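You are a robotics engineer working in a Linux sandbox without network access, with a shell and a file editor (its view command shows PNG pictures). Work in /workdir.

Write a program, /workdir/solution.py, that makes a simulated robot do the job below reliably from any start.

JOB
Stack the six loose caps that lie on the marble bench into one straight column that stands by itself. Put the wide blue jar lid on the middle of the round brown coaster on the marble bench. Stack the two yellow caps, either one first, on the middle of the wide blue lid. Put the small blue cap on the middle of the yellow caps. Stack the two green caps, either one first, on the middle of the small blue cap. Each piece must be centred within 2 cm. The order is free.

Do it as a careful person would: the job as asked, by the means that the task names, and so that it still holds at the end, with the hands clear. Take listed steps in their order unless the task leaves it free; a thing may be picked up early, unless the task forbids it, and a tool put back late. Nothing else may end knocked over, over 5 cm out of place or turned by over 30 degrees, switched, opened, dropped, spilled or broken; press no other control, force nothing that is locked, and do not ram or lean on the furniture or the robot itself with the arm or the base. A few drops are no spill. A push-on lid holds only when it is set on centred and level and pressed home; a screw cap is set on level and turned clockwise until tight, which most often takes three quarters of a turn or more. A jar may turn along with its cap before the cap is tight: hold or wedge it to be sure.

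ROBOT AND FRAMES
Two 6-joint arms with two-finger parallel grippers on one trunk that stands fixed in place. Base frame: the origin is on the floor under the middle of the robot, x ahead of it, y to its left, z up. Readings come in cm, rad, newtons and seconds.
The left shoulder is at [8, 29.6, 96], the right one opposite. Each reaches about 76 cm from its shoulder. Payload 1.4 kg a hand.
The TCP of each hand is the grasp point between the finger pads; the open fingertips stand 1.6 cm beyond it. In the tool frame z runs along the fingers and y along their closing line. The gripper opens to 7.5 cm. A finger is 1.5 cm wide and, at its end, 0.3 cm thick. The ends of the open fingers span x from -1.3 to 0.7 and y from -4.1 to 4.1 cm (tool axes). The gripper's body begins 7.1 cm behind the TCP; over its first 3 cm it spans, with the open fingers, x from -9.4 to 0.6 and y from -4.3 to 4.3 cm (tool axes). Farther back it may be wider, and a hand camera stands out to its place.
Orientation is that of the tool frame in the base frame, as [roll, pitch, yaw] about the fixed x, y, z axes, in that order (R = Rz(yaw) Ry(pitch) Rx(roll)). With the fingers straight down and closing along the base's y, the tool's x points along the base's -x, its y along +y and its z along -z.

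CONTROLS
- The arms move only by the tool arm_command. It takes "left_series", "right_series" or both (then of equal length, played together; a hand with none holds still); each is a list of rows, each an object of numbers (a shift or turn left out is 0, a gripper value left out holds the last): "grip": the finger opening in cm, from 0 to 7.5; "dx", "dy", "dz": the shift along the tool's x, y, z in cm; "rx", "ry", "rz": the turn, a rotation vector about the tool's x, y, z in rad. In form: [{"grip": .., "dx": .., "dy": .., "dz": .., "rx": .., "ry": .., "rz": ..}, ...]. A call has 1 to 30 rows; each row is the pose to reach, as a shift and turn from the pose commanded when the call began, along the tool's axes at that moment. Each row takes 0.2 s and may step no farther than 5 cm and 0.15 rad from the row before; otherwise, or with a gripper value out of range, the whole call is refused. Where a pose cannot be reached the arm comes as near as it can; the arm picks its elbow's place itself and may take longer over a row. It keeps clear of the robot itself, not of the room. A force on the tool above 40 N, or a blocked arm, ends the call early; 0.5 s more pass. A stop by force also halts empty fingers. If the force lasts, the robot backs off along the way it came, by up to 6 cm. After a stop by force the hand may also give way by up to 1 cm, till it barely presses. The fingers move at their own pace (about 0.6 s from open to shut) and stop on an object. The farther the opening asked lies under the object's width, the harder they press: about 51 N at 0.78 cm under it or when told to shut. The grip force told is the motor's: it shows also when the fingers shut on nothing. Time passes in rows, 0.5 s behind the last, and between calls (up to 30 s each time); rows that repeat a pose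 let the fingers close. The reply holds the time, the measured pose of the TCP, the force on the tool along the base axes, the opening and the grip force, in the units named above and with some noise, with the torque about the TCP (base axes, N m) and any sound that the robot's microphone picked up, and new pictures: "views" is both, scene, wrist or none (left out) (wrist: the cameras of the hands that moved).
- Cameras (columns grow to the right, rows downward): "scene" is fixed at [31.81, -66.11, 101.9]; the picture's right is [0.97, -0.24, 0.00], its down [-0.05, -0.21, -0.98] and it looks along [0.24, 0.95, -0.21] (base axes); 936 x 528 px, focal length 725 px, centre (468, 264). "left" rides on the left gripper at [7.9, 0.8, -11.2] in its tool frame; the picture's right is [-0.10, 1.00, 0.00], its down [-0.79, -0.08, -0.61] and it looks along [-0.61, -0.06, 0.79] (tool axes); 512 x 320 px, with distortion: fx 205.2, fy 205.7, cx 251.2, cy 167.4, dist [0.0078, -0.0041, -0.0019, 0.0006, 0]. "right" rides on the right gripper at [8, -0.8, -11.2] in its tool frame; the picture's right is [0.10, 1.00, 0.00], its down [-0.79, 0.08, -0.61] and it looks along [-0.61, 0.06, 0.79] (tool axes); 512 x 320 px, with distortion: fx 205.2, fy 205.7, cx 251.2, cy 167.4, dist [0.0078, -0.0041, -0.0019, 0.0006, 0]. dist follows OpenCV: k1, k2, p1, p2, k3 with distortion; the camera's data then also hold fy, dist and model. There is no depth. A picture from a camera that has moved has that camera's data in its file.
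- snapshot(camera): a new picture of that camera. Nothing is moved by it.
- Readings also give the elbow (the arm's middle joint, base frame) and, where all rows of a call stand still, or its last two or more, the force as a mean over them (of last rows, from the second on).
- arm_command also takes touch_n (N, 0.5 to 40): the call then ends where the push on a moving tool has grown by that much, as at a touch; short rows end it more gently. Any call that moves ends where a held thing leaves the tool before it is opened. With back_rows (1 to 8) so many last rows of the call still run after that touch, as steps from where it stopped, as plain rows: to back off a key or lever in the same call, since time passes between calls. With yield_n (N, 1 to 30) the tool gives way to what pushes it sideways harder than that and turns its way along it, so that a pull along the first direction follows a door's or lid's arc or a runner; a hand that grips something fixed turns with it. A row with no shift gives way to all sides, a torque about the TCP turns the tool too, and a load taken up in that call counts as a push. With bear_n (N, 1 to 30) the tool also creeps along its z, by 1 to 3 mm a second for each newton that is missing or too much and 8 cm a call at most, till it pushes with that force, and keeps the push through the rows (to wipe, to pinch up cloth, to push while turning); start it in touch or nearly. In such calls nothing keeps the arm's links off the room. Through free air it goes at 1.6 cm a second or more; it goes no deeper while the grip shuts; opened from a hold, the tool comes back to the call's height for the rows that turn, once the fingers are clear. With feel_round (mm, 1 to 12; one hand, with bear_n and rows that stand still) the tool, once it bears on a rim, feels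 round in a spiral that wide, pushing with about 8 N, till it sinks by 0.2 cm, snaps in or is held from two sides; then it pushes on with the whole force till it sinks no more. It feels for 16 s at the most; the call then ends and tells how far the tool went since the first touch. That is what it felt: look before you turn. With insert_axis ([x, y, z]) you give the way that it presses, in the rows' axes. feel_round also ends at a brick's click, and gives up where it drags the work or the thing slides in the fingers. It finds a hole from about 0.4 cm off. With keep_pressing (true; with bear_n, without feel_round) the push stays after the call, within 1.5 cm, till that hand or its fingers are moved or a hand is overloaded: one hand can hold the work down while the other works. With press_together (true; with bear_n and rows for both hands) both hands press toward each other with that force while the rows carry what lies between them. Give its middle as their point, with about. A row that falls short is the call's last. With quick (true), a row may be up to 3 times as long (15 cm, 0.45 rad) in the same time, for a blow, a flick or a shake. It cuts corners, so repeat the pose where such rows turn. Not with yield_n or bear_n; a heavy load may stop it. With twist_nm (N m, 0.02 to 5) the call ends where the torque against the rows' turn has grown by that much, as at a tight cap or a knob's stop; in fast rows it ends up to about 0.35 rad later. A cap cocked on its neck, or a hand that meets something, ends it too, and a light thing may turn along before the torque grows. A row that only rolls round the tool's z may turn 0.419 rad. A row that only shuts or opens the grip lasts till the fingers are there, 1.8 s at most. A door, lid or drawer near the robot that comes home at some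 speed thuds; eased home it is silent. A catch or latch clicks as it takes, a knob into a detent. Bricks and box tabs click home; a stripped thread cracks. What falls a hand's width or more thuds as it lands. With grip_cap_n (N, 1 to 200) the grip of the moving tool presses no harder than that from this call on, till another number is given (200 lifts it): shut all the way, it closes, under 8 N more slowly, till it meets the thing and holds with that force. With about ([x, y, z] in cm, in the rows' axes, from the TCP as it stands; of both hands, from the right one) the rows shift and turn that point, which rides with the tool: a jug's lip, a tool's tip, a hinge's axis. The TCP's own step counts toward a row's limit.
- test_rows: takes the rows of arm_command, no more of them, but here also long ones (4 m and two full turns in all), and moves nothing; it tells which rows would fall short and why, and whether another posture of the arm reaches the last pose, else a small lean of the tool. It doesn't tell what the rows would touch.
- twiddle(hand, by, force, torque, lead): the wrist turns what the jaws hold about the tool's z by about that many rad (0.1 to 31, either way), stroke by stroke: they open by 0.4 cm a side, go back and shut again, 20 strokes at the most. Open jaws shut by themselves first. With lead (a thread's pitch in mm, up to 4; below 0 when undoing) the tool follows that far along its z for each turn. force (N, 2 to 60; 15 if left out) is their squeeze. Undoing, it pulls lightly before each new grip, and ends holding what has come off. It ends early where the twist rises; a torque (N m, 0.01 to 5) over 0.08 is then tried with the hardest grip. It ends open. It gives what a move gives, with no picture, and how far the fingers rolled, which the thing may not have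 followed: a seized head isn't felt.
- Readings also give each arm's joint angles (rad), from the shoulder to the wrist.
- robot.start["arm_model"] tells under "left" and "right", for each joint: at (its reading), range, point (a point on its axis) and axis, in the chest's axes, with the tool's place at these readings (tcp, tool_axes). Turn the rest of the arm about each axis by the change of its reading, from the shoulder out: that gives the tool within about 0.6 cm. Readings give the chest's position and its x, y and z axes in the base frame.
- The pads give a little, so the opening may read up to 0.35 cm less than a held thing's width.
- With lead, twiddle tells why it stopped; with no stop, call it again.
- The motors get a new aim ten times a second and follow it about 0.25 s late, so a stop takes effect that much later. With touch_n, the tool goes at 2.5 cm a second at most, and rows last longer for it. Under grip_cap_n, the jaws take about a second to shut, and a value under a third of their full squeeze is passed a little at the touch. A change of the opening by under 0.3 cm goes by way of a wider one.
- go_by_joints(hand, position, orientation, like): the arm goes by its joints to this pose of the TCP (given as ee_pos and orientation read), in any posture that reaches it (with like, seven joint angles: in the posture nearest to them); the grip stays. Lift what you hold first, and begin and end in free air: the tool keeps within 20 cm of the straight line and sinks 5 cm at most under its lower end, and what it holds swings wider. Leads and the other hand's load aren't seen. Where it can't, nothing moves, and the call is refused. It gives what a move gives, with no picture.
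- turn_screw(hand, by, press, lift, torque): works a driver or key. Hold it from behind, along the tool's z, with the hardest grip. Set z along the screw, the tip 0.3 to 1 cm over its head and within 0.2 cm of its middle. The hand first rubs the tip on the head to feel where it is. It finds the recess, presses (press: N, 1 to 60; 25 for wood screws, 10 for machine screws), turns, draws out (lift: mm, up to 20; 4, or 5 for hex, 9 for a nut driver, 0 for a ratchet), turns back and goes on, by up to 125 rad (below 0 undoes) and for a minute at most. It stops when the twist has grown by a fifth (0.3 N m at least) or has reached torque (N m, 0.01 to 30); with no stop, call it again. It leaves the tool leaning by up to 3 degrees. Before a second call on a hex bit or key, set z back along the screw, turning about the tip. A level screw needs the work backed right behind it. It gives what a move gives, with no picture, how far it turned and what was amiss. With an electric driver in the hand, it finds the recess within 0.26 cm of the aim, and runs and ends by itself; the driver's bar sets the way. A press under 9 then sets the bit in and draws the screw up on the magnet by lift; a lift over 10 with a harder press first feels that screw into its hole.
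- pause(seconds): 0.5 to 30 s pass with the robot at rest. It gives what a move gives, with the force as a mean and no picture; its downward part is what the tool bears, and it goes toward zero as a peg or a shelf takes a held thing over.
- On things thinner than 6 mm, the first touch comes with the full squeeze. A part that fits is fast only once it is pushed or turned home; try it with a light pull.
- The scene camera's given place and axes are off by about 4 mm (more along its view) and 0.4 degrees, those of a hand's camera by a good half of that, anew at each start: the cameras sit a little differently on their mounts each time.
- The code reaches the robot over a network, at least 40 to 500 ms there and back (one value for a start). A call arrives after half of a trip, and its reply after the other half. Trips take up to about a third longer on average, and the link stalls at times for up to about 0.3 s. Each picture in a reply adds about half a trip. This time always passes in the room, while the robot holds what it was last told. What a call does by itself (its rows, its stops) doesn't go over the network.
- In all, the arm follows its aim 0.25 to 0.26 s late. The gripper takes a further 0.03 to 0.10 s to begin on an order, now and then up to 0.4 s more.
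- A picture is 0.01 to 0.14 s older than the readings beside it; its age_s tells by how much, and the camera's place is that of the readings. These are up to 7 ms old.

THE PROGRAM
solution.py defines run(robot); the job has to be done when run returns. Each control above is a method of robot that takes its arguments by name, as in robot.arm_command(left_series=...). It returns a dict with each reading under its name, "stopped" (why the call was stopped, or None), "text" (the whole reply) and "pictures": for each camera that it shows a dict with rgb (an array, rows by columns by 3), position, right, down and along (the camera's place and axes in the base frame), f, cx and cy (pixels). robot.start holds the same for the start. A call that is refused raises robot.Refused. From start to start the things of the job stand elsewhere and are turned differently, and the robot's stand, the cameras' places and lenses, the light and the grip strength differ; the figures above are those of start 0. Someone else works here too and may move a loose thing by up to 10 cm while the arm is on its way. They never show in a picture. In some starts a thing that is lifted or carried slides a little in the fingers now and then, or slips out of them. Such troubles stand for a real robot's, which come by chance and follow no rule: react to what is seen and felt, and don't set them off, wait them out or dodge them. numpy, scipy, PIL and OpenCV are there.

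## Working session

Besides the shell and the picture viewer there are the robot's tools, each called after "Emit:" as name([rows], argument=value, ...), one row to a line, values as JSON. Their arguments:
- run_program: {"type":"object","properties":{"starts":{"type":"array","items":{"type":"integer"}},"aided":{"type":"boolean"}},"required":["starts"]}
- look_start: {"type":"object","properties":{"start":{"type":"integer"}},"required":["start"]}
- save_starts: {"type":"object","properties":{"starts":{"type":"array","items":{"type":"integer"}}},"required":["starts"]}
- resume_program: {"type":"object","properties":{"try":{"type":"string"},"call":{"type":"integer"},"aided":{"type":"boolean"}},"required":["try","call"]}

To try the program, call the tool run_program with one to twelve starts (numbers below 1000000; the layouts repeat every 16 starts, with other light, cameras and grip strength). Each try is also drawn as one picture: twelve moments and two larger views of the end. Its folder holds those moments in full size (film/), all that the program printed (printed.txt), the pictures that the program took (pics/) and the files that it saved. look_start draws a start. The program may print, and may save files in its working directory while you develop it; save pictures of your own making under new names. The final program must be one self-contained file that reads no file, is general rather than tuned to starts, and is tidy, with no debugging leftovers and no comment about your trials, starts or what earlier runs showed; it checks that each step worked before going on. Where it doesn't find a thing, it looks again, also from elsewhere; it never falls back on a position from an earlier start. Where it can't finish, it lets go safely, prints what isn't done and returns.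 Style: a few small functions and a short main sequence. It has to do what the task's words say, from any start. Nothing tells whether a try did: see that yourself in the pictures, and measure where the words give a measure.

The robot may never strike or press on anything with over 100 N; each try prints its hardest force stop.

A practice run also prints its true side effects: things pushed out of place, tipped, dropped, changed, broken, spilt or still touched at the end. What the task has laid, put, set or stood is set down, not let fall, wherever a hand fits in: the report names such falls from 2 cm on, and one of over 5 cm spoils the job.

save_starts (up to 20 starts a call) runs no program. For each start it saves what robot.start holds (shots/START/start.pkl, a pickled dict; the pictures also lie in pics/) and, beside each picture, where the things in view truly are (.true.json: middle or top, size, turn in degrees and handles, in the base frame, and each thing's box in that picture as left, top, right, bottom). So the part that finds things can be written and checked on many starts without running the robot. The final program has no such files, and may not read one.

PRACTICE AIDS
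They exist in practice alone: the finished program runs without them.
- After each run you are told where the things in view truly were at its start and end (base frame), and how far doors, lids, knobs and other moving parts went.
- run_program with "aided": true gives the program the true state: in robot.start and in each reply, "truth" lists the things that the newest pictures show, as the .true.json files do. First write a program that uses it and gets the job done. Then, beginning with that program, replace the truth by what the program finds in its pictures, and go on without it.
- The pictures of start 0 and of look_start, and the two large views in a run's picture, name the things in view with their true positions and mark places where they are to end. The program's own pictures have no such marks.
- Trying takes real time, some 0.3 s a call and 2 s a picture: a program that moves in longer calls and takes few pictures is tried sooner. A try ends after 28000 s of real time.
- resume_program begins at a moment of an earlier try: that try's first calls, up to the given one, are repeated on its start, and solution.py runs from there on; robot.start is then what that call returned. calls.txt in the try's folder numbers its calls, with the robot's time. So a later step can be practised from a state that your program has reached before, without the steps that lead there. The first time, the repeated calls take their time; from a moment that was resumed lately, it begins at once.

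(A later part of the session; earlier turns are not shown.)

```bash
cd /workdir && wc -l main.py dev.py && sed -n 1,330p main.py
```

```text
  933 main.py
   62 dev.py
  995 total
"""Stack the six caps into one column on the coaster.

Every piece is a cylinder whose silhouette is fitted in the pictures. One Kalman filter holds the
pieces' places together with the errors of the cameras and arms, so that each look from close by
corrects the hand against the piece it works on. Lengths are in cm, angles in rad.
"""
from collections import namedtuple
from functools import partial

import cv2
import numpy as np
from scipy.spatial.transform import Rotation

# bare: the height left free under the fingertips; leeway: how far off centre the next piece may stand on it
Kind = namedtuple("Kind", "name colour radius height bevel bare leeway")
COASTER = Kind("coaster", "cork", 5.0, 0.6, 0.05, 0.0, 1.55)
LID = Kind("wide blue lid", "blue", 3.18, 2.6, 0.14, 1.2, 1.0)
YELLOW = Kind("yellow cap", "yellow", 1.52, 1.3, 0.21, 0.33, 0.7)
BLUE = Kind("small blue cap", "blue", 1.53, 1.3, 0.24, 0.33, 0.7)
GREEN = Kind("green cap", "green", 1.32, 1.1, 0.26, 0.26, 0.7)
COLUMN = [COASTER, LID, YELLOW, YELLOW, BLUE, GREEN, GREEN]
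BENCH = 72.0
UP = np.array([0.0, 0.0, 1.0])
DOWNWARD = np.diag([-1.0, 1.0, -1.0])  # tool axes with the fingers straight down

OPEN = 7.5
GRIP_FORCE = 20
HOVER = 3.6  # the height over a goal from which the hand closes in on it
FINE = 0.9  # the length of a row on that way
EFFORTS = ((0.8, 0), (0.5, 0), (0.5, 0.07), (0.45, 0.15))  # least bend of the elbow, and slant of a piece as it is set down
PAD = np.array([0.2, 0.0, 1.25])  # the point between the fingertips that a piece's axis passes through
TIP = np.array([0.6, 0.0, 1.57])  # the lowest corner of a leaning fingertip
FINGER_EDGE = np.array([[-1.59, 0.02, 0.3], [-0.46, 0.02, 1.57], [0.6, 0.03, 1.57], [0.6, 0.3, 1.57], [0.7, 0.61, -0.6]])
JOINT_PLAY = np.array([0.003, 0.0145, 0.011, 0.0055, 0.003, 0.003])  # how far friction holds each joint behind its aim


class Mishap(Exception):
    """A step did not work out; the main loop looks again and starts the piece anew."""


# Geometry

def unit(v):
    return v / np.linalg.norm(v, axis=-1, keepdims=True)


def ramp(x, low, high):
    return np.clip((x - low) / (high - low), 0, 1)


def turn(vector):
    return cv2.Rodrigues(np.array(vector, float))[0]


def frame(axes, position):
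    pose = np.eye(4)
    pose[:3, :3], pose[:3, 3] = axes, position
    return pose


def shifted(pose, by):
    return frame(pose[:3, :3], pose[:3, 3] + by)


def apply(pose, points):
    return points @ pose[:3, :3].T + pose[:3, 3]


def local(pose, points):
    return (points - pose[:3, 3]) @ pose[:3, :3]


def gap(start, end):
    """Shift and rotation vector, in base axes, that lead from one pose to another."""
    return np.r_[end[:3, 3] - start[:3, 3], Rotation.from_matrix(end[:3, :3] @ start[:3, :3].T).as_rotvec()]


def between(start, end, share):
    way = share * gap(start, end)
    return frame(turn(way[3:]) @ start[:3, :3], start[:3, 3] + way[:3])


def leaning(heading, tilt):
    """Tool axes with the fingers closing level and leaning from straight down towards the heading."""
    return turn([0, 0, heading]) @ turn([0, -tilt, 0]) @ DOWNWARD


def apart(a, b):
    return float(np.hypot(*(a - b)[:2]))


def block(near, far, steps):
    """Points that fill the space between two rectangles, each given as (x0, x1, y0, y1, z)."""
    return np.array([(x, y, z) for x0, x1, y0, y1, z in np.linspace(near, far, steps)
                     for x in np.linspace(x0, x1, 3) for y in np.linspace(y0, y1, 3)])


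def fingers(width):
    y = width / 2
    finger = block((-0.5, 0.6, y, y + 0.3, 1.57), (-6.0, 0.9, y, y + 2.0, -6.0), 10)
    return [finger, finger * [1, -1, 1]]


PALM = block((-9.4, 0.9, -4.5, 4.5, -6.0), (-9.4, 0.9, -4.5, 4.5, -10.0), 3)
WRIST = block((-7.5, -1.3, -3, 3, -10.0), (-8.0, -0.8, -3.5, 3.5, -26.0), 9)
CAMERA_BOOM = block((-1.5, 1.5, -1.2, 1.2, -12.0), (5.0, 8.0, -1.2, 1.2, -12.0), 3)
CAMERA_BODY = block((-1.2, 1.2, -1.2, 1.2, -0.2), (-1.2, 1.2, -1.2, 1.2, -2.6), 3)  # in the camera's axes


# Pictures

def camera_pose(picture):
    axes = np.transpose([picture[k] for k in ("right", "down", "along")])
    return frame(Rotation.from_matrix(axes).as_matrix(), picture["position"])


class View:
    """A picture with its camera, and for each colour a map of how well the pixels match it."""

    def __init__(self, picture):
        self.rgb = picture["rgb"].astype(np.float32)
        self.pose = camera_pose(picture)
        self.focal = np.array([picture["f"], picture.get("fy", picture["f"])])
        self.middle = np.array([picture["cx"], picture["cy"]]) - 0.5
        self.dist = np.array(picture.get("dist", np.zeros(5)), float)
        self.hands = self.cover([])
        log = np.log(cv2.GaussianBlur(self.rgb, (0, 0), 0.8) + 6)
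        red, blue, light = log[..., 0] - log[..., 1], log[..., 2] - log[..., 1], log.max(2)
        marble = (abs(red - 0.13) < 0.12) & (abs(blue + 0.42) < 0.2) & (light > 4.3)
        if marble.sum() < 100:
            raise Mishap("the bench is not in view")
        red, blue, light = (x - np.median(x[marble]) for x in (red, blue, light))
        self.match = {
            "yellow": ramp(-blue, 0.25, 0.55) * ramp(red, 0.36, 0.28) * ramp(red, -0.1, -0.03) * ramp(light, -1.3, -1.0),
            "green": ramp(-red - 0.3 * abs(blue), 0.1, 0.3) * ramp(blue, 0.5, 0.35),
            "blue": ramp(blue, 0.35, 0.55) * ramp(-red - light, -0.1, 0.1),
            "cork": ramp(red + 0.33 * blue, 0.02, 0.08) * ramp(red, 0.4, 0.3) * ramp(abs(blue + 0.1), 0.45, 0.35) * ramp(light, -1.2, -0.9),
            "dark": ramp(-light, 0.3, 0.9)}

    def project(self, points):
        points = local(self.pose, np.reshape(points, (-1, 3)))
        x, y = (points[:, :2] / np.maximum(points[:, 2:], 0.5)).T
        k1, k2, p1, p2, _ = self.dist
        r2 = np.minimum(x * x + y * y, 4)
        grow = 1 + k1 * r2 + k2 * r2 * r2
        bent = np.c_[x * grow + 2 * p1 * x * y + p2 * (r2 + 2 * x * x), y * grow + p1 * (r2 + 2 * y * y) + 2 * p2 * x * y]
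        return bent * self.focal + self.middle

    def ray(self, pixel):
        flat = cv2.undistortPoints(((pixel - self.middle) / self.focal).reshape(1, 1, 2), np.eye(3), self.dist)
        return unit(self.pose[:3, :3] @ np.r_[flat.ravel(), 1])

    def depth(self, point):
        return local(self.pose, point)[2]

    def cover(self, bodies, margin=0):
        """Mask of the pixels behind convex bodies, each given by its points."""
        mask = np.zeros(self.rgb.shape[:2], np.uint8)
        for points in bodies:
            if local(self.pose, points)[:, 2].min() > 1:
                cv2.fillConvexPoly(mask, cv2.convexHull(np.int32(16 * self.project(points))), 1, shift=4)
        return cv2.dilate(mask, cv2.getStructuringElement(cv2.MORPH_ELLIPSE, (2 * margin + 1,) * 2)).astype(np.float32)


def sample(image, pixels):
    pixels = np.atleast_3d(pixels.T).T.astype(np.float32) if pixels.ndim == 2 else pixels.astype(np.float32)
    return cv2.remap(image, pixels[..., 0], pixels[..., 1], cv2.INTER_LINEAR, borderMode=cv2.BORDER_REPLICATE)


def cylinder(kind, up=UP):
    """Points on the rims of a piece, as offsets from its centre."""
    side = unit(np.cross(up, [1, 0, 0]))
    angle = np.linspace(0, 2 * np.pi, 72, endpoint=False)[:, None]
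    ring = np.cos(angle) * side + np.sin(angle) * np.cross(up, side)
    r, h, b = kind.radius, kind.height / 2, kind.bevel
    return np.vstack([ring * x + up * z for x, z in ((r, -h), (r, h - b), (r - 0.3 * b, h - 0.3 * b), (r - b, h))])


def silhouette(body, view, centre):
    """Evenly spaced points on a convex body's outline in the picture, and its outward normals there."""
    pixels = view.project(centre + body)
    hull = cv2.convexHull(pixels.astype(np.float32), returnPoints=False)[:, 0]
    hull = np.r_[hull, hull[0]]
    along = np.r_[0, np.cumsum(np.linalg.norm(np.diff(pixels[hull], axis=0), axis=1))]
    points = centre + np.column_stack([np.interp(np.arange(64) * along[-1] / 64, along, c) for c in body[hull].T])
    pixels = view.project(points)
    tangent = unit(np.roll(pixels, -1, 0) - np.roll(pixels, 1, 0) + 1e-9)
    return points, np.c_[tangent[:, 1], -tangent[:, 0]]


def fingertips(width, view, offset):
    """Points on the outlines of both fingertips, in tool axes, and the outward normals in the picture."""
    points, normals = [], []
    for side in (1, -1):
        corners = (FINGER_EDGE + [0, width / 2, 0]) * [1, side, 1] + offset
        for a, b, count in zip(corners, corners[1:], (6, 8, 5, 12)):
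            dx, dy = unit(view.project(b) - view.project(a))[0]
            points += [a + share * (b - a) for share in np.linspace(0.15, 0.85, count)]
            normals += [(side * dy, -side * dx)] * count
    return np.array(points), np.array(normals)


def edges(view, colour, pixels, normals, reach):
    """Along each normal: how many pixels out the colour ends, and how clearly."""
    steps = np.arange(-reach - 3, reach + 3.01, 0.5)
    match = sample(view.match[colour], pixels[:, None] + steps[:, None] * normals[:, None])
    total = np.c_[np.zeros(len(match)), np.cumsum(match, 1)]
    drop = (total[:, 6:-7] - total[:, :-13] - total[:, 13:] + total[:, 7:-6]) / 6
    best = np.argmax(drop * (1 - 0.3 * (steps[6:-6] / reach) ** 2), 1)
    shift, across = steps[6:-6][best], np.arange(-2.5, 2.51, 0.5)
    for _ in range(2):
        rgb = sample(view.rgb, pixels[:, None] + (shift[:, None] + across)[..., None] * normals[:, None])
        outer = rgb[:, -2:].mean(1, keepdims=True)
        contrast = rgb[:, :2].mean(1, keepdims=True) - outer
        inside = ((rgb - outer) * contrast).sum(2) / ((contrast ** 2).sum(2) + 1)
        shift = shift + np.clip(0.5 * np.clip(inside, 0, 1).sum(1) - 2.75, -1, 1)
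    return shift, drop[np.arange(len(best)), best]


Fit = namedtuple("Fit", "centre information visible agreeing")


def fit(view, colour, outline, guess, spread, hidden):
    """Shift a model until its outline lies on the picture's edges."""
    centre, prior = np.array(guess, float), np.diag(np.ones(3) / np.square(spread))
    for reach in (6, 4, 3):
        points, normals = outline(view, centre)
        pixels = view.project(points)
        shift, clarity = edges(view, colour, pixels, normals, reach)
        visible = (sample(hidden, pixels)[0] < 0.5) & (pixels > 4).all(1) & (pixels < np.array(hidden.shape[::-1]) - 5).all(1)
        slope = np.column_stack([((view.project(points + 0.01 * axis) - pixels) * normals).sum(1) / 0.01 for axis in np.eye(3)])
        step = np.zeros(3)
        for scale in np.geomspace(reach, 1.0, 6):
            weight = visible * ramp(clarity, 0.15, 0.5) / (1 + ((shift - slope @ step) / scale) ** 2) ** 2
            information = slope.T * weight @ slope
            step = np.linalg.solve(information + prior, slope.T * weight @ shift + prior @ (guess - centre))
        centre = centre + step
    return Fit(centre, information, visible.mean(), (weight > 0.15).sum() / max(visible.sum(), 1))


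def snap(view, colour, body, centre, hidden, reach):
    """Move a body across the line of sight, by up to reach pixels, to where it best covers its colour."""
    pixels = view.project(centre + body)
    low = np.floor(pixels.min(0)).astype(int) - 5
    size = np.ceil(pixels.max(0)).astype(int) + 6 - low
    inside = cv2.fillConvexPoly(np.zeros(size[::-1], np.float32), cv2.convexHull(np.int32(16 * (pixels - low))), 1, shift=4)
    pattern = 2 * inside - cv2.dilate(inside, np.ones((9, 9)))
    score = (view.match[colour] - 0.4) * (1 - hidden)
    window = cv2.warpAffine(score, np.c_[np.eye(2), reach - low].astype(float), tuple((size + 2 * reach).tolist()))
    best = np.array(cv2.minMaxLoc(cv2.matchTemplate(window, pattern, cv2.TM_CCORR))[3]) - reach
    return centre + view.pose[:3, :2] @ (best / view.focal * view.depth(centre))


def find(view, kind, guess, spread, hidden, reach, up=UP):
    body = cylinder(kind, up)
    return fit(view, kind.colour, partial(silhouette, body), snap(view, kind.colour, body, guess, hidden, reach), spread, hidden)


# Cameras and arms

class Eye:
    """A camera whose true pose is off its readings by a turn, a shift, and a shift that changes with its slant."""

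    def __init__(self, name, state, slot):
        self.name, self.state, self.slot = name, state, slot
        self.mount = self.given_mount = self.reading = np.eye(4)
        self.looked_from = self.load = None

    def pose(self, errors=None):
        spin, shift, lever = (self.state[self.slot] if errors is None else errors).reshape(3, 3)
        axes = self.reading[:3, :3]
        return frame(axes @ turn(spin), self.reading[:3, 3] + shift + (axes - DOWNWARD) @ lever)

    def view(self, reply):
        view = View(reply["pictures"][self.name])
        self.reading = view.pose @ np.linalg.inv(self.given_mount)
        view.pose = self.pose() @ self.mount
        return view


Load = namedtuple("Load", "thing centre up")  # a held piece, in tool axes


class Arm(Eye):
    """One arm: its kinematics, and straight moves that make up for the friction in its joints."""

    def __init__(self, name, state, slot, robot):
        super().__init__(name, state, slot)
        self.robot, model = robot, robot.start["arm_model"][name]
        chest = frame(np.transpose(robot.start["chest axes"]), robot.start["chest position"])
        self.used = np.flatnonzero(np.linalg.norm(model["axis"], axis=1) > 0.5)
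        self.axes = unit(np.array(model["axis"])[self.used] @ chest[:3, :3].T)
        self.pivots = apply(chest, np.array(model["point"])[self.used])
        self.zero, self.limits = np.array(model["at"])[self.used], np.array(model["range"])[self.used]
        self.tool = frame(Rotation.from_matrix(chest[:3, :3] @ np.transpose(model["tool_axes"])).as_matrix(), apply(chest, np.array(model["tcp"])))
        self.read(robot.start)
        self.aim, self.parked = self.joints, False
        self.mount = self.given_mount = np.linalg.inv(self.reading) @ camera_pose(robot.start["pictures"][name])

    def read(self, reply):
        self.joints = np.array(reply[f"{self.name}_joint angles"])[self.used]
        self.width = reply[f"{self.name}_grip_width"]
        self.reading = self.forward(self.joints)[0]

    def bulk(self):
        """The convex parts of the hand other than the fingers, as points in tool axes."""
        return [PALM, WRIST, CAMERA_BOOM, apply(self.mount, CAMERA_BODY)]

    def shape(self):
        """All convex parts of the hand as it is now, its load included."""
        load = [self.load.centre + cylinder(self.load.thing.kind, self.load.up)] if self.load else []
        return self.bulk() + fingers(self.width) + load

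    def heading(self, point):
        return np.arctan2(*(point - self.pivots[0])[1::-1])

    def forward(self, joints):
        """The tool's pose as it would be read at these joint angles, and its Jacobian."""
        pose, lines = np.eye(4), []
        for axis, pivot, angle in zip(self.axes, self.pivots, joints - self.zero):
            lines.append((pose[:3, :3] @ axis, apply(pose, pivot)))
            rotation = turn(axis * angle)
            pose = pose @ frame(rotation, pivot - rotation @ pivot)
        pose = pose @ self.tool
        axes, pivots = np.transpose(lines, (1, 0, 2))
        return pose, np.vstack([np.cross(axes, pose[:3, 3] - pivots).T, axes.T])

    def inverse(self, reading, joints, least_elbow=0.28):
        """Joint angles near the given ones for this reading, with the elbow still bent, and whether they get there."""
        low, high = self.limits[:, 0] + 0.03, self.limits[:, 1] - 0.03
```

```bash
cd /workdir && sed -n 330,640p main.py
```

```text
        low, high = self.limits[:, 0] + 0.03, self.limits[:, 1] - 0.03
        low[2] = least_elbow
        for _ in range(15):
            now, jacobian = self.forward(joints)
            error = gap(now, reading)
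            if np.abs(error * [1, 1, 1, 30, 30, 30]).max() < 0.003:
                return joints, True
            step = np.linalg.lstsq(jacobian, error, rcond=None)[0]
            joints = np.clip(joints + step / max(1, np.abs(step).max() / 0.5), low, high)
        return joints, False

    def reading_for(self, pose):
        spin, shift, lever = self.state[self.slot].reshape(3, 3)
        axes = pose[:3, :3] @ turn(-spin)
        return frame(axes, pose[:3, 3] - shift - (axes - DOWNWARD) @ lever)

    def reaches(self, pose, least_elbow):
        return self.inverse(self.reading_for(pose), self.zero, least_elbow)[1]

    def call(self, control, **arguments):
        try:
            reply = getattr(self.robot, control)(**arguments)
        except self.robot.Refused as refusal:
            reply = {"stopped": refusal}
        else:
            self.read(reply)
        if reply["stopped"]:
            self.aim = self.joints
            raise Mishap(f"the {self.name} arm stopped: {reply['stopped']}")
        if self.load and not self.holds():
            raise Mishap(f"the {self.load.thing.kind.name} has slipped out of the fingers")

    def move(self, pose, stride=2.0):
        """Go straight to a true pose. Each joint is aimed beyond its path by its play, in the way it turns."""
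        start, end, aimed = self.reading, self.reading_for(pose), self.forward(self.aim)[0]
        length, angle = np.linalg.norm(gap(start, end).reshape(2, 3), axis=1)
        count = int(min(max(length / stride, angle / 0.07) + 1, 30))
        joints, lead, rows = self.joints, self.aim - self.joints, []
        for share in np.arange(1, count + 1) / count:
            step = self.inverse(between(start, end, share), joints)[0] - joints
            joints, lead = joints + step, np.clip(lead + 10 * step, -JOINT_PLAY, JOINT_PLAY)
            row = gap(aimed, self.forward(joints + lead)[0]).reshape(2, 3) @ aimed[:3, :3]
            rows.append(dict(zip(("dx", "dy", "dz", "rx", "ry", "rz"), row.ravel().tolist())))
        self.aim, self.parked = joints + lead, False
        self.call("arm_command", **{f"{self.name}_series": rows})

    def miss(self, pose):
        return gap(self.pose(), pose)[:3]

    def grip(self, width):
        self.call("arm_command", **{f"{self.name}_series": [{"grip": float(width)}] * 2}, grip_cap_n=GRIP_FORCE)

    def holds(self):
        return self.load is not None and self.width > 1.2 * self.load.thing.kind.radius

    def fix_aim(self):
        """Command the present pose outright, in free air, so that the aim is known again."""
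        like = np.zeros(7)
        like[self.used] = self.aim = self.joints
        orientation = Rotation.from_matrix(self.reading[:3, :3]).as_euler("xyz")
        self.call("go_by_joints", hand=self.name, position=self.reading[:3, 3].tolist(), orientation=orientation.tolist(), like=like.tolist())


# What is where

class Thing:
    def __init__(self, kind, state, slot):
        self.kind, self.state, self.slot = kind, state, slot
        self.mapped = False  # it has a place on the map
        self.present = False  # and was there when that place was last in sight
        self.seen = None  # in the last picture: found, not found, or (None) hidden

    @property
    def centre(self):
        return self.state[self.slot].copy()

    @property
    def top(self):
        return self.centre[2] + self.kind.height / 2

    def body(self):
        return self.centre + cylinder(self.kind)

    def lies_on(self, other, within):
        return abs(self.top - self.kind.height - other.top) < 0.55 and apart(self.centre, other.centre) < within


class World:
    """The map of the things and the errors of the three cameras, kept in one Kalman filter."""

    def __init__(self, robot):
        self.robot, self.state = robot, np.zeros(27 + 3 * len(COLUMN))
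        self.scene = Eye("scene", self.state, np.arange(9))
        self.arms = [Arm(name, self.state, np.arange(9) + start, robot) for name, start in (("left", 9), ("right", 18))]
        self.things = [Thing(kind, self.state, np.arange(3) + 27 + 3 * i) for i, kind in enumerate(COLUMN)]
        self.cov = np.diag(np.repeat([0.007, 0.5, 0] + [0.05, 0.6, 1.5] * 2 + [1] * len(COLUMN), 3) ** 2)
        self.ground = []  # places where things lay at first, and so on the bench

    def standing(self):
        return [thing for thing in self.things if thing.present]

    def unheld(self):
        return [thing for thing in self.things if not any(arm.load and arm.load.thing is thing for arm in self.arms)]

    def missing(self):
        return [thing for thing in self.unheld() if not thing.present]

    def column(self):
        """The coaster and the pieces that stand centred on it in the right order."""
        column = [thing for thing in self.things[:1] if thing.present]
        for level, kind in enumerate(COLUMN[1:], 1):
            for piece in self.standing():
                if len(column) == level and piece.kind is kind:
                    bears = any(other.lies_on(piece, kind.radius) for other in self.standing())
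                    if piece.lies_on(column[-1], column[-1].kind.leeway + 0.3 * bears):
                        column.append(piece)
        return column

    def put(self, thing, centre, across, vertical):
        self.state[thing.slot] = centre
        thing.mapped = thing.present = True
        self.cov[thing.slot, :] = self.cov[:, thing.slot] = 0
        self.cov[thing.slot, thing.slot] = np.square([across, across, vertical])

    def loosen(self, slots, doubt):
        self.cov[slots, slots] += np.square(doubt)

    def expect(self, eye, thing):
        """The thing's centre in the camera's axes, and how that changes with the state."""
        def measure(values):
            return local(eye.pose(values[:9]) @ eye.mount, values[9:])
        slots = np.r_[eye.slot, thing.slot]
        values, slope = self.state[slots], np.zeros((3, len(self.state)))
        expected = measure(values)
        slope[:, slots] = np.transpose([(measure(values + 1e-4 * e) - expected) / 1e-4 for e in np.eye(12)])
        return expected, slope

    def update(self, eye, view, thing, found, nudged=False):
        """Take a fit into the filter, the less the more it surprises, unless it contradicts it."""
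        measured, axes = local(view.pose, found.centre), view.pose[:3, :3]
        noise = np.linalg.inv(axes.T @ found.information @ axes + 1e-3 * np.eye(3)) + (0.02 + 0.002 * measured[2]) ** 2 * np.eye(3)
        noise += np.outer(measured, measured) * (0.0006 * measured[2] * (1 + 1.5 / thing.kind.radius)) ** 2
        expected, slope = self.expect(eye, thing)
        cov, loose = self.cov.copy(), np.r_[thing.slot[:2], eye.slot[3:6]]
        cov[loose, loose] += nudged * np.square([0.5, 0.5, 0.1, 0.1, 0.1])
        total, surprise = slope @ cov @ slope.T + noise, measured - expected
        size = surprise @ np.linalg.solve(total, surprise)
        if size > (8 if nudged else 20):
            return False
        total *= max(1, size / 6)
        gain = cov @ slope.T @ np.linalg.inv(total)
        self.state += gain @ surprise
        self.cov = cov - gain @ total @ gain.T
        view.pose = eye.pose() @ eye.mount
        return True

    def hidden(self, view, thing, centre):
        """Mask of what the hands and the other things cover or could be mistaken for."""
        distance = np.linalg.norm(local(view.pose, centre))
        others = [t.body() for t in self.standing() if t is not thing and t.seen is not False
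                  and (t.kind.colour == thing.kind.colour or np.linalg.norm(local(view.pose, t.centre)) < distance)]
        return np.maximum(view.cover(others, 2), view.hands)

    def track(self, eye, view, thing):
        """Look for a thing where the map has it: True if there, False if not, None if it can't be seen from here."""
        expected, slope = self.expect(eye, thing)
        if expected[2] < thing.kind.radius + 3 or (abs(expected[:2] / expected[2]) * view.focal > view.middle).any():
            return None
        doubt = np.sqrt(np.diag(slope @ self.cov @ slope.T)[:2].max()) * view.focal[0] / expected[2]
        hidden, reach = self.hidden(view, thing, thing.centre), int(np.clip(3 * doubt, 5, 40))
        found = find(view, thing.kind, thing.centre, 1 + expected[2] / 40, hidden, reach)
        if found.visible < 0.3:
            return None
        if any(found.agreeing > least and self.update(eye, view, thing, found, nudged) for least, nudged in ((0.5, False), (0.8, True))):
            thing.present = True
            return True
        area, around = view.cover([thing.body()]) > hidden, view.cover([thing.body()], reach) > 0
        filled = view.match[thing.kind.colour][area].mean() if area.sum() > 40 else 0.3
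        if filled < 0.1 and view.hands[around].mean() < 0.05:
            thing.present = False
        return None if filled > 0.7 else False

    def resting_places(self, view, thing, pixel):
        """Where a thing seen at this pixel could lie, on the bench or on another thing; each with the doubt in its height."""
        kind, origin, ray = thing.kind, view.pose[:3, 3], view.ray(pixel)
        others = [t for t in self.standing() if t is not thing and kind is not COASTER]
        for base in [None] + others if ray[2] < -0.15 else []:
            centre = origin + ray * ((base.top if base else BENCH) + kind.height / 2 - origin[2]) / ray[2]
            borne = apart(centre, base.centre) < base.kind.radius if base else 25 < centre[0] < 90 and abs(centre[1]) < 50
            gaps = [apart(centre, t.centre) - t.kind.radius for t in others if abs(t.centre[2] - centre[2]) < (t.kind.height + kind.height) / 2 - 0.3]
            if borne and min(gaps, default=0) > -0.4:
                yield centre, 0.4 if min(gaps, default=np.inf) < kind.radius - 0.3 else 0.03

    def search(self, eye, view, thing):
        """Look for a thing all over the bench, among the patches of its colour that nothing else accounts for."""
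        kind, hits = thing.kind, []
        taken = [t.body() for t in self.standing() if t.kind.colour == kind.colour and t is not thing]
        taken += [apply(arm.pose(), arm.shape()[-1]) for arm in self.arms if arm.load]
        patches = (cv2.GaussianBlur(view.match[kind.colour], (0, 0), 1) > 0.5) & (view.cover(taken, 3) == 0)
        _, _, stats, middles = cv2.connectedComponentsWithStats(patches.astype(np.uint8))
        for area, pixel in zip(stats[1:, 4], middles[1:]):
            for guess, _ in self.resting_places(view, thing, pixel) if area > 20 else []:
                whole = view.cover([guess + cylinder(kind)]).sum()
                if 0.25 * whole < area < 2.3 * whole:
                    found = find(view, kind, guess, 3, self.hidden(view, thing, guess), int(0.5 * np.sqrt(whole)))
                    for centre, vertical in self.resting_places(view, thing, view.project(found.centre)[0]):
                        misfit = abs(view.depth(found.centre) / view.depth(centre) - 1)
                        least = 0.7 if thing.present and apart(centre, thing.centre) > 3 else 0.36
                        if found.agreeing > 0.6 and found.agreeing * found.visible > least and misfit < 0.1:
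                            hits.append((found.agreeing * np.sqrt(found.visible) - 4 * misfit, centre, vertical, found))
        if hits:
            _, centre, vertical, found = max(hits, key=lambda hit: hit[0])
            self.put(thing, centre, 4, vertical)
            self.update(eye, view, thing, found)
        return bool(hits)

    def follow_load(self, arm, view):
        """Measure how the held piece sits between the fingers now."""
        thing, centre, up = arm.load
        pose = arm.pose()
        hidden = view.cover([t.body() for t in self.standing() if t.kind.colour == thing.kind.colour], 1)
        found = find(view, thing.kind, apply(pose, centre), 0.3, hidden, 12, pose[:3, :3] @ up)
        if found.agreeing > 0.5:
            arm.load = Load(thing, local(pose, found.centre), up)

    def take_in(self, eye, reply):
        view = eye.view(reply)
        if eye.looked_from is not None and eye is not self.scene:
            way = gap(eye.looked_from, eye.reading)
            far = np.linalg.norm(way[:3]) + 25 * np.linalg.norm(way[3:])
            self.loosen(eye.slot, np.repeat([0.001 + 0.00015 * far, 0.04 + 0.004 * far, 0], 3))
        eye.looked_from = eye.reading
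        view.hands = np.maximum(*(view.cover([apply(arm.pose(), part) for part in arm.shape()], 2 if arm is eye else 8) for arm in self.arms))
        if eye.load:
            self.follow_load(eye, view)
        things = sorted(self.unheld(), key=lambda t: (t.kind is not LID, -t.kind.radius))
        for thing in things:
            thing.seen = None
            self.loosen(thing.slot[:2], 0.02)
        for thing in things:
            thing.seen = thing.mapped and self.track(eye, view, thing)
        for thing in sorted(things, key=lambda t: (-t.kind.radius, t.present)):
            if thing.seen is False or not thing.present:
                thing.seen = self.search(eye, view, thing)

    def look(self, *eyes):
        """Take a picture with each of these cameras; gives the things that one of them found."""
        seen = set()
        for eye in eyes:
            self.take_in(eye, self.robot.snapshot(camera=eye.name))
            seen |= {thing for thing in self.standing() if thing.seen}
        return seen


# Planning

def opening(kind):
    return min(OPEN, 2 * kind.radius + 2.4)


def above(pose, height):
    """The pose this much higher on the slanting line of approach, along which all joints keep turning one way."""
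    return shifted(pose, height * (UP - 0.6 * unit(pose[:3, 2] * [1, 1, 0])))


def grasp_pose(kind, centre, axes):
    """The tool's pose that takes a piece at this place by its sides, with the fingertips clear of what it lies on."""
    return frame(axes, centre - np.r_[(axes @ PAD)[:2], (axes @ TIP)[2] + kind.height / 2 - kind.bare])


def release_pose(load, place, axes):
    """The tool's pose that brings the held piece to this place without pressing, and the fingertips clear of what is under it."""
    kind = load.thing.kind
    bare = (axes @ (TIP - load.centre))[2] + kind.height / 2
    lift = max(0.06 + 0.8 * kind.radius * np.hypot(*(axes @ load.up)[:2]), 0.42 - bare)
    return frame(axes, place + lift * UP - axes @ load.centre)


def clearance(poses, parts, things):
    """Least distance from the hand's parts to the bench or the things, each taken as solid down to the bench."""
    points = np.vstack([apply(pose, part) for pose in poses for part in parts])
    gaps = [np.maximum(points[:, 2] - t.top, np.hypot(*(points - t.centre)[:, :2].T) - t.kind.radius).min() for t in things]
    return min(gaps + [points[:, 2].min() - BENCH])


def stance(world, arm, thing, pose_with, place, tilt, least_elbow):
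    """Tool axes with this tilt in which the arm can hold the thing at this place without touching another, or None."""
    others = [t for t in world.standing() if t is not thing]
    for swing in np.radians([0, 12, -12, 25, -25, 40, -40, 55, -55, 75, -75]):
        pose = pose_with(place, leaning(arm.heading(place) + swing, tilt))
        path = [above(pose, height) for height in (0, 1, 2, HOVER)]
        if clearance(path, arm.bulk(), others) > 0.8 and clearance(path, fingers(opening(thing.kind)), others) > 0.15:
            if arm.reaches(pose, least_elbow):
                return pose[:3, :3]
            if swing == 0:
                break
    return None


def setting_stance(world, arm, load, place, slant, least_elbow):
    level = np.arctan2(-load.up[0], -load.up[2])
    return stance(world, arm, load.thing, partial(release_pose, load), place, level + slant, least_elbow)


def plan_move(world, thing, source, target):
    """The arm and tool axes, with the least tilt, to take a piece from one place so that it can be set down at another."""
    for least_elbow, slant in EFFORTS:
        for tilt in np.radians(np.arange(22, 65, 3)):
            for arm in sorted(world.arms, key=lambda arm: (arm.parked, apart(arm.pivots[0], target))):
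                load = Load(thing, local(grasp_pose(thing.kind, source, leaning(0, tilt)), source), leaning(0, tilt)[2])
                if setting_stance(world, arm, load, target, slant, least_elbow) is not None:
```

```bash
cd /workdir && sed -n 640,1000p main.py; cat dev.py
```

```text
                if setting_stance(world, arm, load, target, slant, least_elbow) is not None:
                    axes = stance(world, arm, thing, partial(grasp_pose, thing.kind), source, tilt, least_elbow)
                    if axes is not None:
                        return arm, axes
    return None


def free_spots(world, thing):
    """Places on the bench with room around them, nearest to the thing first."""
    ground = cv2.convexHull(np.float32(world.ground)[:, :2].copy())
    (x0, y0), (x1, y1) = ground.min((0, 1)), ground.max((0, 1))
    spots = [np.array([x, y, BENCH + thing.kind.height / 2]) for x in np.arange(x0, x1, 4) for y in np.arange(y0, y1, 4)
             if cv2.pointPolygonTest(ground, (float(x), float(y)), False) >= 0]
    spots = [s for s in spots if all(apart(s, t.centre) > t.kind.radius + thing.kind.radius + 3.5 for t in world.standing())]
    return sorted(spots, key=lambda s: apart(s, thing.centre))


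def within_reach(world, point):
    """The point itself, or one up to 1.2 cm nearer to an arm where it lies at the very end of the reach."""
    for inward in np.arange(0, 1.3, 0.2):
        for arm in sorted(world.arms, key=lambda arm: -apart(arm.pivots[0], point)):
            near = point + inward * unit((arm.pivots[0] - point) * [1, 1, 0])
            if arm.reaches(grasp_pose(GREEN, near + 8 * UP, leaning(arm.heading(point), 0.98)), 0.5):
                return near
    return near


def column_place(world, column):
    """Where the centre of the next piece belongs."""
    axis = np.mean([t.centre for t in column[1:]], 0) if column[1:] else within_reach(world, column[0].centre)
    return np.r_[axis[:2], column[-1].top + COLUMN[len(column)].height / 2]


def lying_over(world, base, radius):
    """The things that stand higher than this one and reach into a circle around its middle, the topmost first."""
    over = [t for t in world.standing() if t.top > base.top + 0.4 and apart(t.centre, base.centre) < radius + t.kind.radius]
    return sorted(over, key=lambda t: -t.top)


def in_the_way(world, column):
    return lying_over(world, column[-1], COLUMN[len(column)].radius + 0.3)


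def destinations(world, thing):
    """Places for a piece, the best first: the column if it is its turn, else bench spots from which it can get there."""
    column = world.column()
    due = column and thing.kind is COLUMN[len(column)] and set(in_the_way(world, column)) <= {thing}
    if due:
        yield column_place(world, column), column
    for spot in free_spots(world, thing)[:10]:
        if not due or plan_move(world, thing, spot, column_place(world, column)):
            yield spot, None
    if not thing.present:
        yield from ((spot, None) for spot in free_spots(world, thing))


# Motions

def cross(world, arm, pose):
    """Go to the pose along the lowest way that passes clear of everything."""
    now = arm.pose()
    for height in np.arange(min(now[2, 3], pose[2, 3]), 105, 0.5):
        start, end = (shifted(p, max(0, height - p[2, 3]) * UP) for p in (now, pose))
        if clearance([between(start, end, share) for share in np.linspace(0, 1, 25)], arm.shape(), world.standing()) > 1.8:
            break
    if start[2, 3] > now[2, 3]:
        arm.move(start, stride=1.2)
    arm.move(end)
    if end[2, 3] > pose[2, 3]:
        arm.move(pose, stride=1.2)


def park(world, arm):
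    if not arm.parked:
        place = arm.pivots[0] * [1, 1.2, 0] + [27, 0, 101]
        cross(world, arm, frame(leaning(arm.heading(place), 0.35), place))
        arm.fix_aim()
        arm.parked = True


def travel(world, arm, pose):
    for other in world.arms:
        if other is not arm:
            park(world, other)
    cross(world, arm, pose)


def overlook(world, arm, point, height, tilt):
    """Bring the hand's camera to where it looks down on the bench around a point."""
    heading = arm.heading(point)
    reach = np.clip(apart(point, arm.pivots[0]) - 13, 30, 50)
    place = arm.pivots[0] * [1, 1, 0] + [reach * np.cos(heading), reach * np.sin(heading), BENCH + height]
    travel(world, arm, frame(leaning(heading, tilt), place))


def calibrate(world, arm):
    """Find the camera's true mount from the fingertips, and the arm's errors from two looks at the bench."""
    known = [t.centre for t in world.standing()]
    replies, fits = [], []
    for height, tilt in ((19, 0.3), (14, 0.75)):
        overlook(world, arm, np.mean(known, 0) if known else np.array([55.0, 0, 0]), height, tilt)
        replies.append(world.robot.snapshot(camera=arm.name))
    for reply in replies + [world.robot.start]:
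        view = View(reply["pictures"][arm.name])
        view.pose = arm.mount
        fits.append(fit(view, "dark", partial(fingertips, arm.width), np.zeros(3), 1.0, view.cover([])))
    best = max(fits, key=lambda found: found.agreeing)
    if best.agreeing > 0.6:
        arm.mount = shifted(arm.mount, -best.centre)
    for reply in replies:
        world.take_in(arm, reply)


def watch(world, *eyes):
    """Look, and make sure that nothing has been moved; gives the things seen."""
    before = {thing: thing.centre for thing in world.standing()}
    seen = world.look(*eyes)
    for thing, place in before.items():
        if not thing.present or np.linalg.norm(thing.centre - place) > 1.5:
            raise Mishap(f"the {thing.kind.name} is not where it was")
    return seen


def pick_up(world, arm, thing, axes):
    kind = thing.kind

    def goal():
        return grasp_pose(kind, thing.centre, axes)
    travel(world, arm, above(goal(), HOVER))
    arm.grip(opening(kind))
    watch(world, world.scene, arm)
    arm.move(above(goal(), kind.height - kind.bare + 0.9), FINE)
    if thing not in watch(world, arm):
        raise Mishap(f"the {kind.name} is not seen in front of the fingers")
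    for attempt in range(5):
        arm.move(goal(), FINE)
        watch(world, arm)
        if (np.abs(arm.miss(goal())) < np.array([0.25, 0.25, 0.2]) + 0.06 * attempt).all():
            break
        arm.move(above(goal(), 1.0), FINE)
    else:
        raise Mishap(f"the hand does not line up with the {kind.name}")
    arm.grip(0)
    pose = arm.pose()
    if abs(arm.width - 2 * kind.radius) > 0.3:
        raise Mishap(f"the fingers closed to {arm.width} cm and not on the {kind.name}")
    arm.load = Load(thing, local(pose, thing.centre) * [1, 0, 1], unit(pose[2, :3] * [1, 0, 1]))
    thing.mapped = thing.present = False
    arm.move(shifted(pose, 2.2 * UP), stride=0.8)
    world.look(arm)


def set_down(world, arm, axes, place):
    """Set the held piece down with its centre at place(), which follows the map."""
    thing = arm.load.thing

    def goal():
        return release_pose(arm.load, place(), axes)
    travel(world, arm, above(goal(), HOVER))
    watch(world, world.scene, arm)
    for height in (2.0, 0.9):
        arm.move(above(goal(), height), FINE)
        watch(world, arm)
    for attempt in range(5):
        arm.move(goal(), FINE)
        if np.hypot(*arm.miss(goal())[:2]) < 0.27 + 0.05 * attempt:
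            break
        arm.move(above(goal(), 0.9), FINE)
    else:
        raise Mishap(f"the {thing.kind.name} does not line up with its place")
    if arm.miss(goal())[2] < -0.2:
        arm.move(goal(), FINE)
    for under in world.standing():
        world.loosen(under.slot[:2], 0.1 * (under.kind is not COASTER and apart(under.centre, place()) < 2))
    world.put(thing, np.r_[apply(arm.pose(), arm.load.centre)[:2], place()[2]], 0.3, 0.03)
    arm.load = None
    arm.grip(opening(thing.kind))
    arm.move(above(arm.pose(), 2.0), stride=0.8)
    arm.move(above(arm.pose(), 3.0))
    if thing not in watch(world, world.scene, arm):
        raise Mishap(f"the {thing.kind.name} is not seen where it was set down")


def fetch(world):
    """Pick up the piece that is due, or first one that lies in its way."""
    column = world.column()
    if not column:
        raise Mishap("the coaster is not in sight")
    kind = COLUMN[len(column)]
    due = sorted((t for t in world.standing() if t.kind is kind and t not in column), key=lambda t: apart(t.centre, column[0].centre))
    for thing in in_the_way(world, column)[:1] or due:
        thing = (lying_over(world, thing, thing.kind.radius - 0.3) + [thing])[0]
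        for place, _ in destinations(world, thing):
            plan = plan_move(world, thing, thing.centre, place)
            if plan:
                return pick_up(world, plan[0], thing, plan[1])
    raise Mishap(f"no {kind.name} can be reached" if due else f"no {kind.name} is in sight")


def deliver(world, arm, places):
    """Set the held piece down at the first of these places that the arm can get it to."""
    for place, column in places:
        for slant in np.radians([0, 3, 6, 9, 12]):
            axes = setting_stance(world, arm, arm.load, place, slant, 0.38)
            if axes is not None:
                return set_down(world, arm, axes, partial(column_place, world, column) if column else place.copy)
    raise Mishap(f"there is no place for the {arm.load.thing.kind.name}")


def put_aside(world):
    for arm in world.arms:
        if arm.load:
            deliver(world, arm, [(spot, None) for spot in free_spots(world, arm.load.thing)])


def back_off(world):
    """Open the hands that hold nothing, lift them clear, and look afresh."""
    for arm in world.arms:
        if not arm.parked:
            if not arm.holds():
                arm.load = None
                arm.grip(OPEN if arm.width > opening(YELLOW) + 0.5 else opening(YELLOW))
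            if arm.pose()[2, 3] < BENCH + 15:
                arm.move(above(arm.pose(), 2.5), stride=1.2)
            arm.fix_aim()
            world.look(arm)
    world.look(world.scene)


def recover(world):
    """Back off; for what is still missing then, look from other sides as well."""
    back_off(world)
    if world.missing():
        put_aside(world)
    for side in (0, 12, -12):
        for arm in world.arms:
            if world.missing():
                overlook(world, arm, np.mean(world.ground or [[55, 0, 0]], 0) + [0, side, 0], 20 - abs(side) / 2, 0.3 + abs(side) / 40)
                world.look(world.scene, arm)


def withdraw(world):
    for arm in world.arms:
        park(world, arm)


def prepare(world):
    world.take_in(world.scene, world.robot.start)
    withdraw(world)
    for arm in world.arms:
        calibrate(world, arm)
    world.ground = [thing.centre for thing in world.standing()]


def advance(world):
    """Take the next step; True once the whole column is seen standing with the hands clear."""
    holder = next((arm for arm in world.arms if arm.load), None)
    if not world.ground:
        prepare(world)
    elif holder:
        deliver(world, holder, destinations(world, holder.load.thing))
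    elif len(world.column()) < len(COLUMN):
        fetch(world)
    else:
        withdraw(world)
        watch(world, world.scene)
        return len(world.column()) == len(COLUMN)
    return False


def give_up(world):
    for step in (back_off, put_aside, back_off, put_aside, withdraw):
        try:
            step(world)
        except Mishap as mishap:
            print(mishap)
    lacking = [kind.name for kind in COLUMN[max(1, len(world.column())):]]
    print("Not stacked: " + ", ".join(lacking) if lacking else "The column could not be checked with the hands clear.")


def run(robot):
    world, step, mishaps = World(robot), advance, 0
    for _ in range(70):
        try:
            if step(world):
                print("The six caps stand in one column on the coaster.")
                return
            step = advance
        except Mishap as mishap:
            print(f"{mishap}; looking again")
            step, mishaps = recover, mishaps + 1
            if mishaps > 12:
                break
    give_up(world)

# ---- development harness ----
import pickle, time, traceback, copy
np.set_printoptions(precision=2, suppress=True, linewidth=200)
_run = run
DEV = dict(log=[], n=0, out=[], t=0, looks=[])
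def say(*a): DEV['out'].append(' '.join(str(x) for x in a))
class Logger:
    def __init__(s, robot): s.r = robot; s.start = robot.start; s.Refused = robot.Refused
    def __getattr__(s, name):
        f = getattr(s.r, name)
        def call(**k):
            r = f(**k); DEV['n'] += 1; DEV['log'].append((name, k, r)); DEV['t'] = r.get('time_s') or DEV['t']
            if r.get('stopped') or 'sound' in r.get('text', ''): say('  !!', DEV['n'], name, r.get('stopped'), [l for l in r['text'].split('\n') if 'sound' in l])
            return r
        return call
def _wrap(cls, name, before=None, after=None):
    f = getattr(cls, name) if cls else globals()[name]
    def g(*a, **k):
        if before: before(*a, **k)
        r = f(*a, **k)
        if after: after(r, *a, **k)
        return r
    setattr(cls, name, g) if cls else globals().__setitem__(name, g)
def _short(t): return {'coaster': 'C', 'wide blue lid': 'L', 'yellow cap': 'Y', 'small blue cap': 'B', 'green cap': 'G'}[t.kind.name]
def _map(w): return ' '.join(f'{_short(t)}{t.centre}' for t in w.standing())
def _before_look(w, eye, reply):
    idx = next((i + 1 for i, l in enumerate(DEV['log']) if l[2] is reply), 0)
    DEV['looks'].append(dict(n=idx, eye=eye.name, state=w.state.copy(), cov=w.cov.copy(), ground=list(w.ground),
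        things=[{k: v for k, v in vars(t).items() if k not in ('kind', 'state', 'slot')} for t in w.things],
        eyes={e.name: dict(mount=e.mount, reading=e.reading, looked_from=e.looked_from, width=getattr(e, 'width', 0), joints=getattr(e, 'joints', 0), parked=getattr(e, 'parked', 0),
                           load=e.load and (w.things.index(e.load.thing), e.load.centre, e.load.up)) for e in w.arms + [w.scene]}))
    DEV['found'] = []
def _after_look(r, w, eye, reply):
    held = [a.load.thing for a in w.arms if a.load]
    s = ''.join('^' if t in held else _short(t) if t.seen else '!' if not t.present else '.' if t.seen is None else _short(t).lower() for t in w.things)
    ld = '' if not eye.load else f'load {eye.load.centre} pitch {np.degrees(np.arctan2(-eye.load.up[0], -eye.load.up[2])):.0f} w {eye.width}'
    tr = ''
    if eye.load and reply.get('truth'):
        c = apply(eye.pose(), eye.load.centre); T = min((t for t in reply['truth'] if t['name'] == 'lid'), key=lambda t: np.linalg.norm(c - t['centre']))
        tr = f"est-true {c - T['centre']} tilt {T['tilt']}"
    say(f"  look#{DEV['looks'][-1]['n']} {eye.name} {s} {eye.pose()[:3, 3] if eye.name != 'scene' else ''} {ld} {tr} {' '.join(DEV['found'])}")
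_wrap(World, 'take_in', before=_before_look, after=_after_look)
_wrap(World, 'search', after=lambda r, w, e, v, t: r and DEV['found'].append(f'found {_short(t)}{t.centre}'))
_wrap(Arm, 'move', after=lambda r, a, pose, stride=2.0: stride == FINE and say(f"    mv#{DEV['n']} miss {np.round(a.miss(pose) * 10)} q3 {a.joints[2]:.2f}"))
_wrap(Arm, 'grip', after=lambda r, a, w: say(f"    grip#{DEV['n']} {w:.1f} -> {a.width}"))
def _tilt(a, A, p): return f'tilt {np.degrees(np.arccos(-A[2, 2])):.0f} swing {np.degrees(np.arctan2(A[1, 2], A[0, 2]) - a.heading(p)):.0f}'
_wrap(None, 'pick_up', before=lambda w, a, t, A: say(f"PICK #{DEV['n']} t={DEV['t']} {t.kind.name} {t.centre} {a.name} {_tilt(a, A, t.centre)}"))
_wrap(None, 'set_down', before=lambda w, a, A, p: say(f"SET #{DEV['n']} {p()} {_tilt(a, A, p())}"), after=lambda r, w, *a: say('MAP', len(w.column()), _map(w)))
_wrap(None, 'calibrate', after=lambda r, w, a: say('CAL', a.name, np.degrees(w.state[a.slot][:3]), w.state[a.slot][3:], 'mount', a.mount[:3, 3]))
_wrap(None, 'recover', before=lambda w: say('RECOVER', DEV['n']), after=lambda r, w: say('MAP', len(w.column()), _map(w)))
_wrap(Mishap, '__init__', before=lambda m, text: say('MISHAP', DEV['n'], text))
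def run(robot):
    t0 = time.process_time()
    try: _run(Logger(robot))
    except Exception: say(traceback.format_exc()); print(traceback.format_exc())
    finally:
        say('END', DEV['t'], 'cpu', round(time.process_time() - t0))
        open('trace.txt', 'w').write('\n'.join(DEV['out']) + '\n')
        for _, _, r in DEV['log']:
            for p in r.get('pictures', {}).values(): p['rgb'] = cv2.imencode('.png', p['rgb'])[1]
        pickle.dump((robot.start, DEV['log']), open('log.pkl', 'wb')); pickle.dump(DEV['looks'], open('looks.pkl', 'wb'))
```

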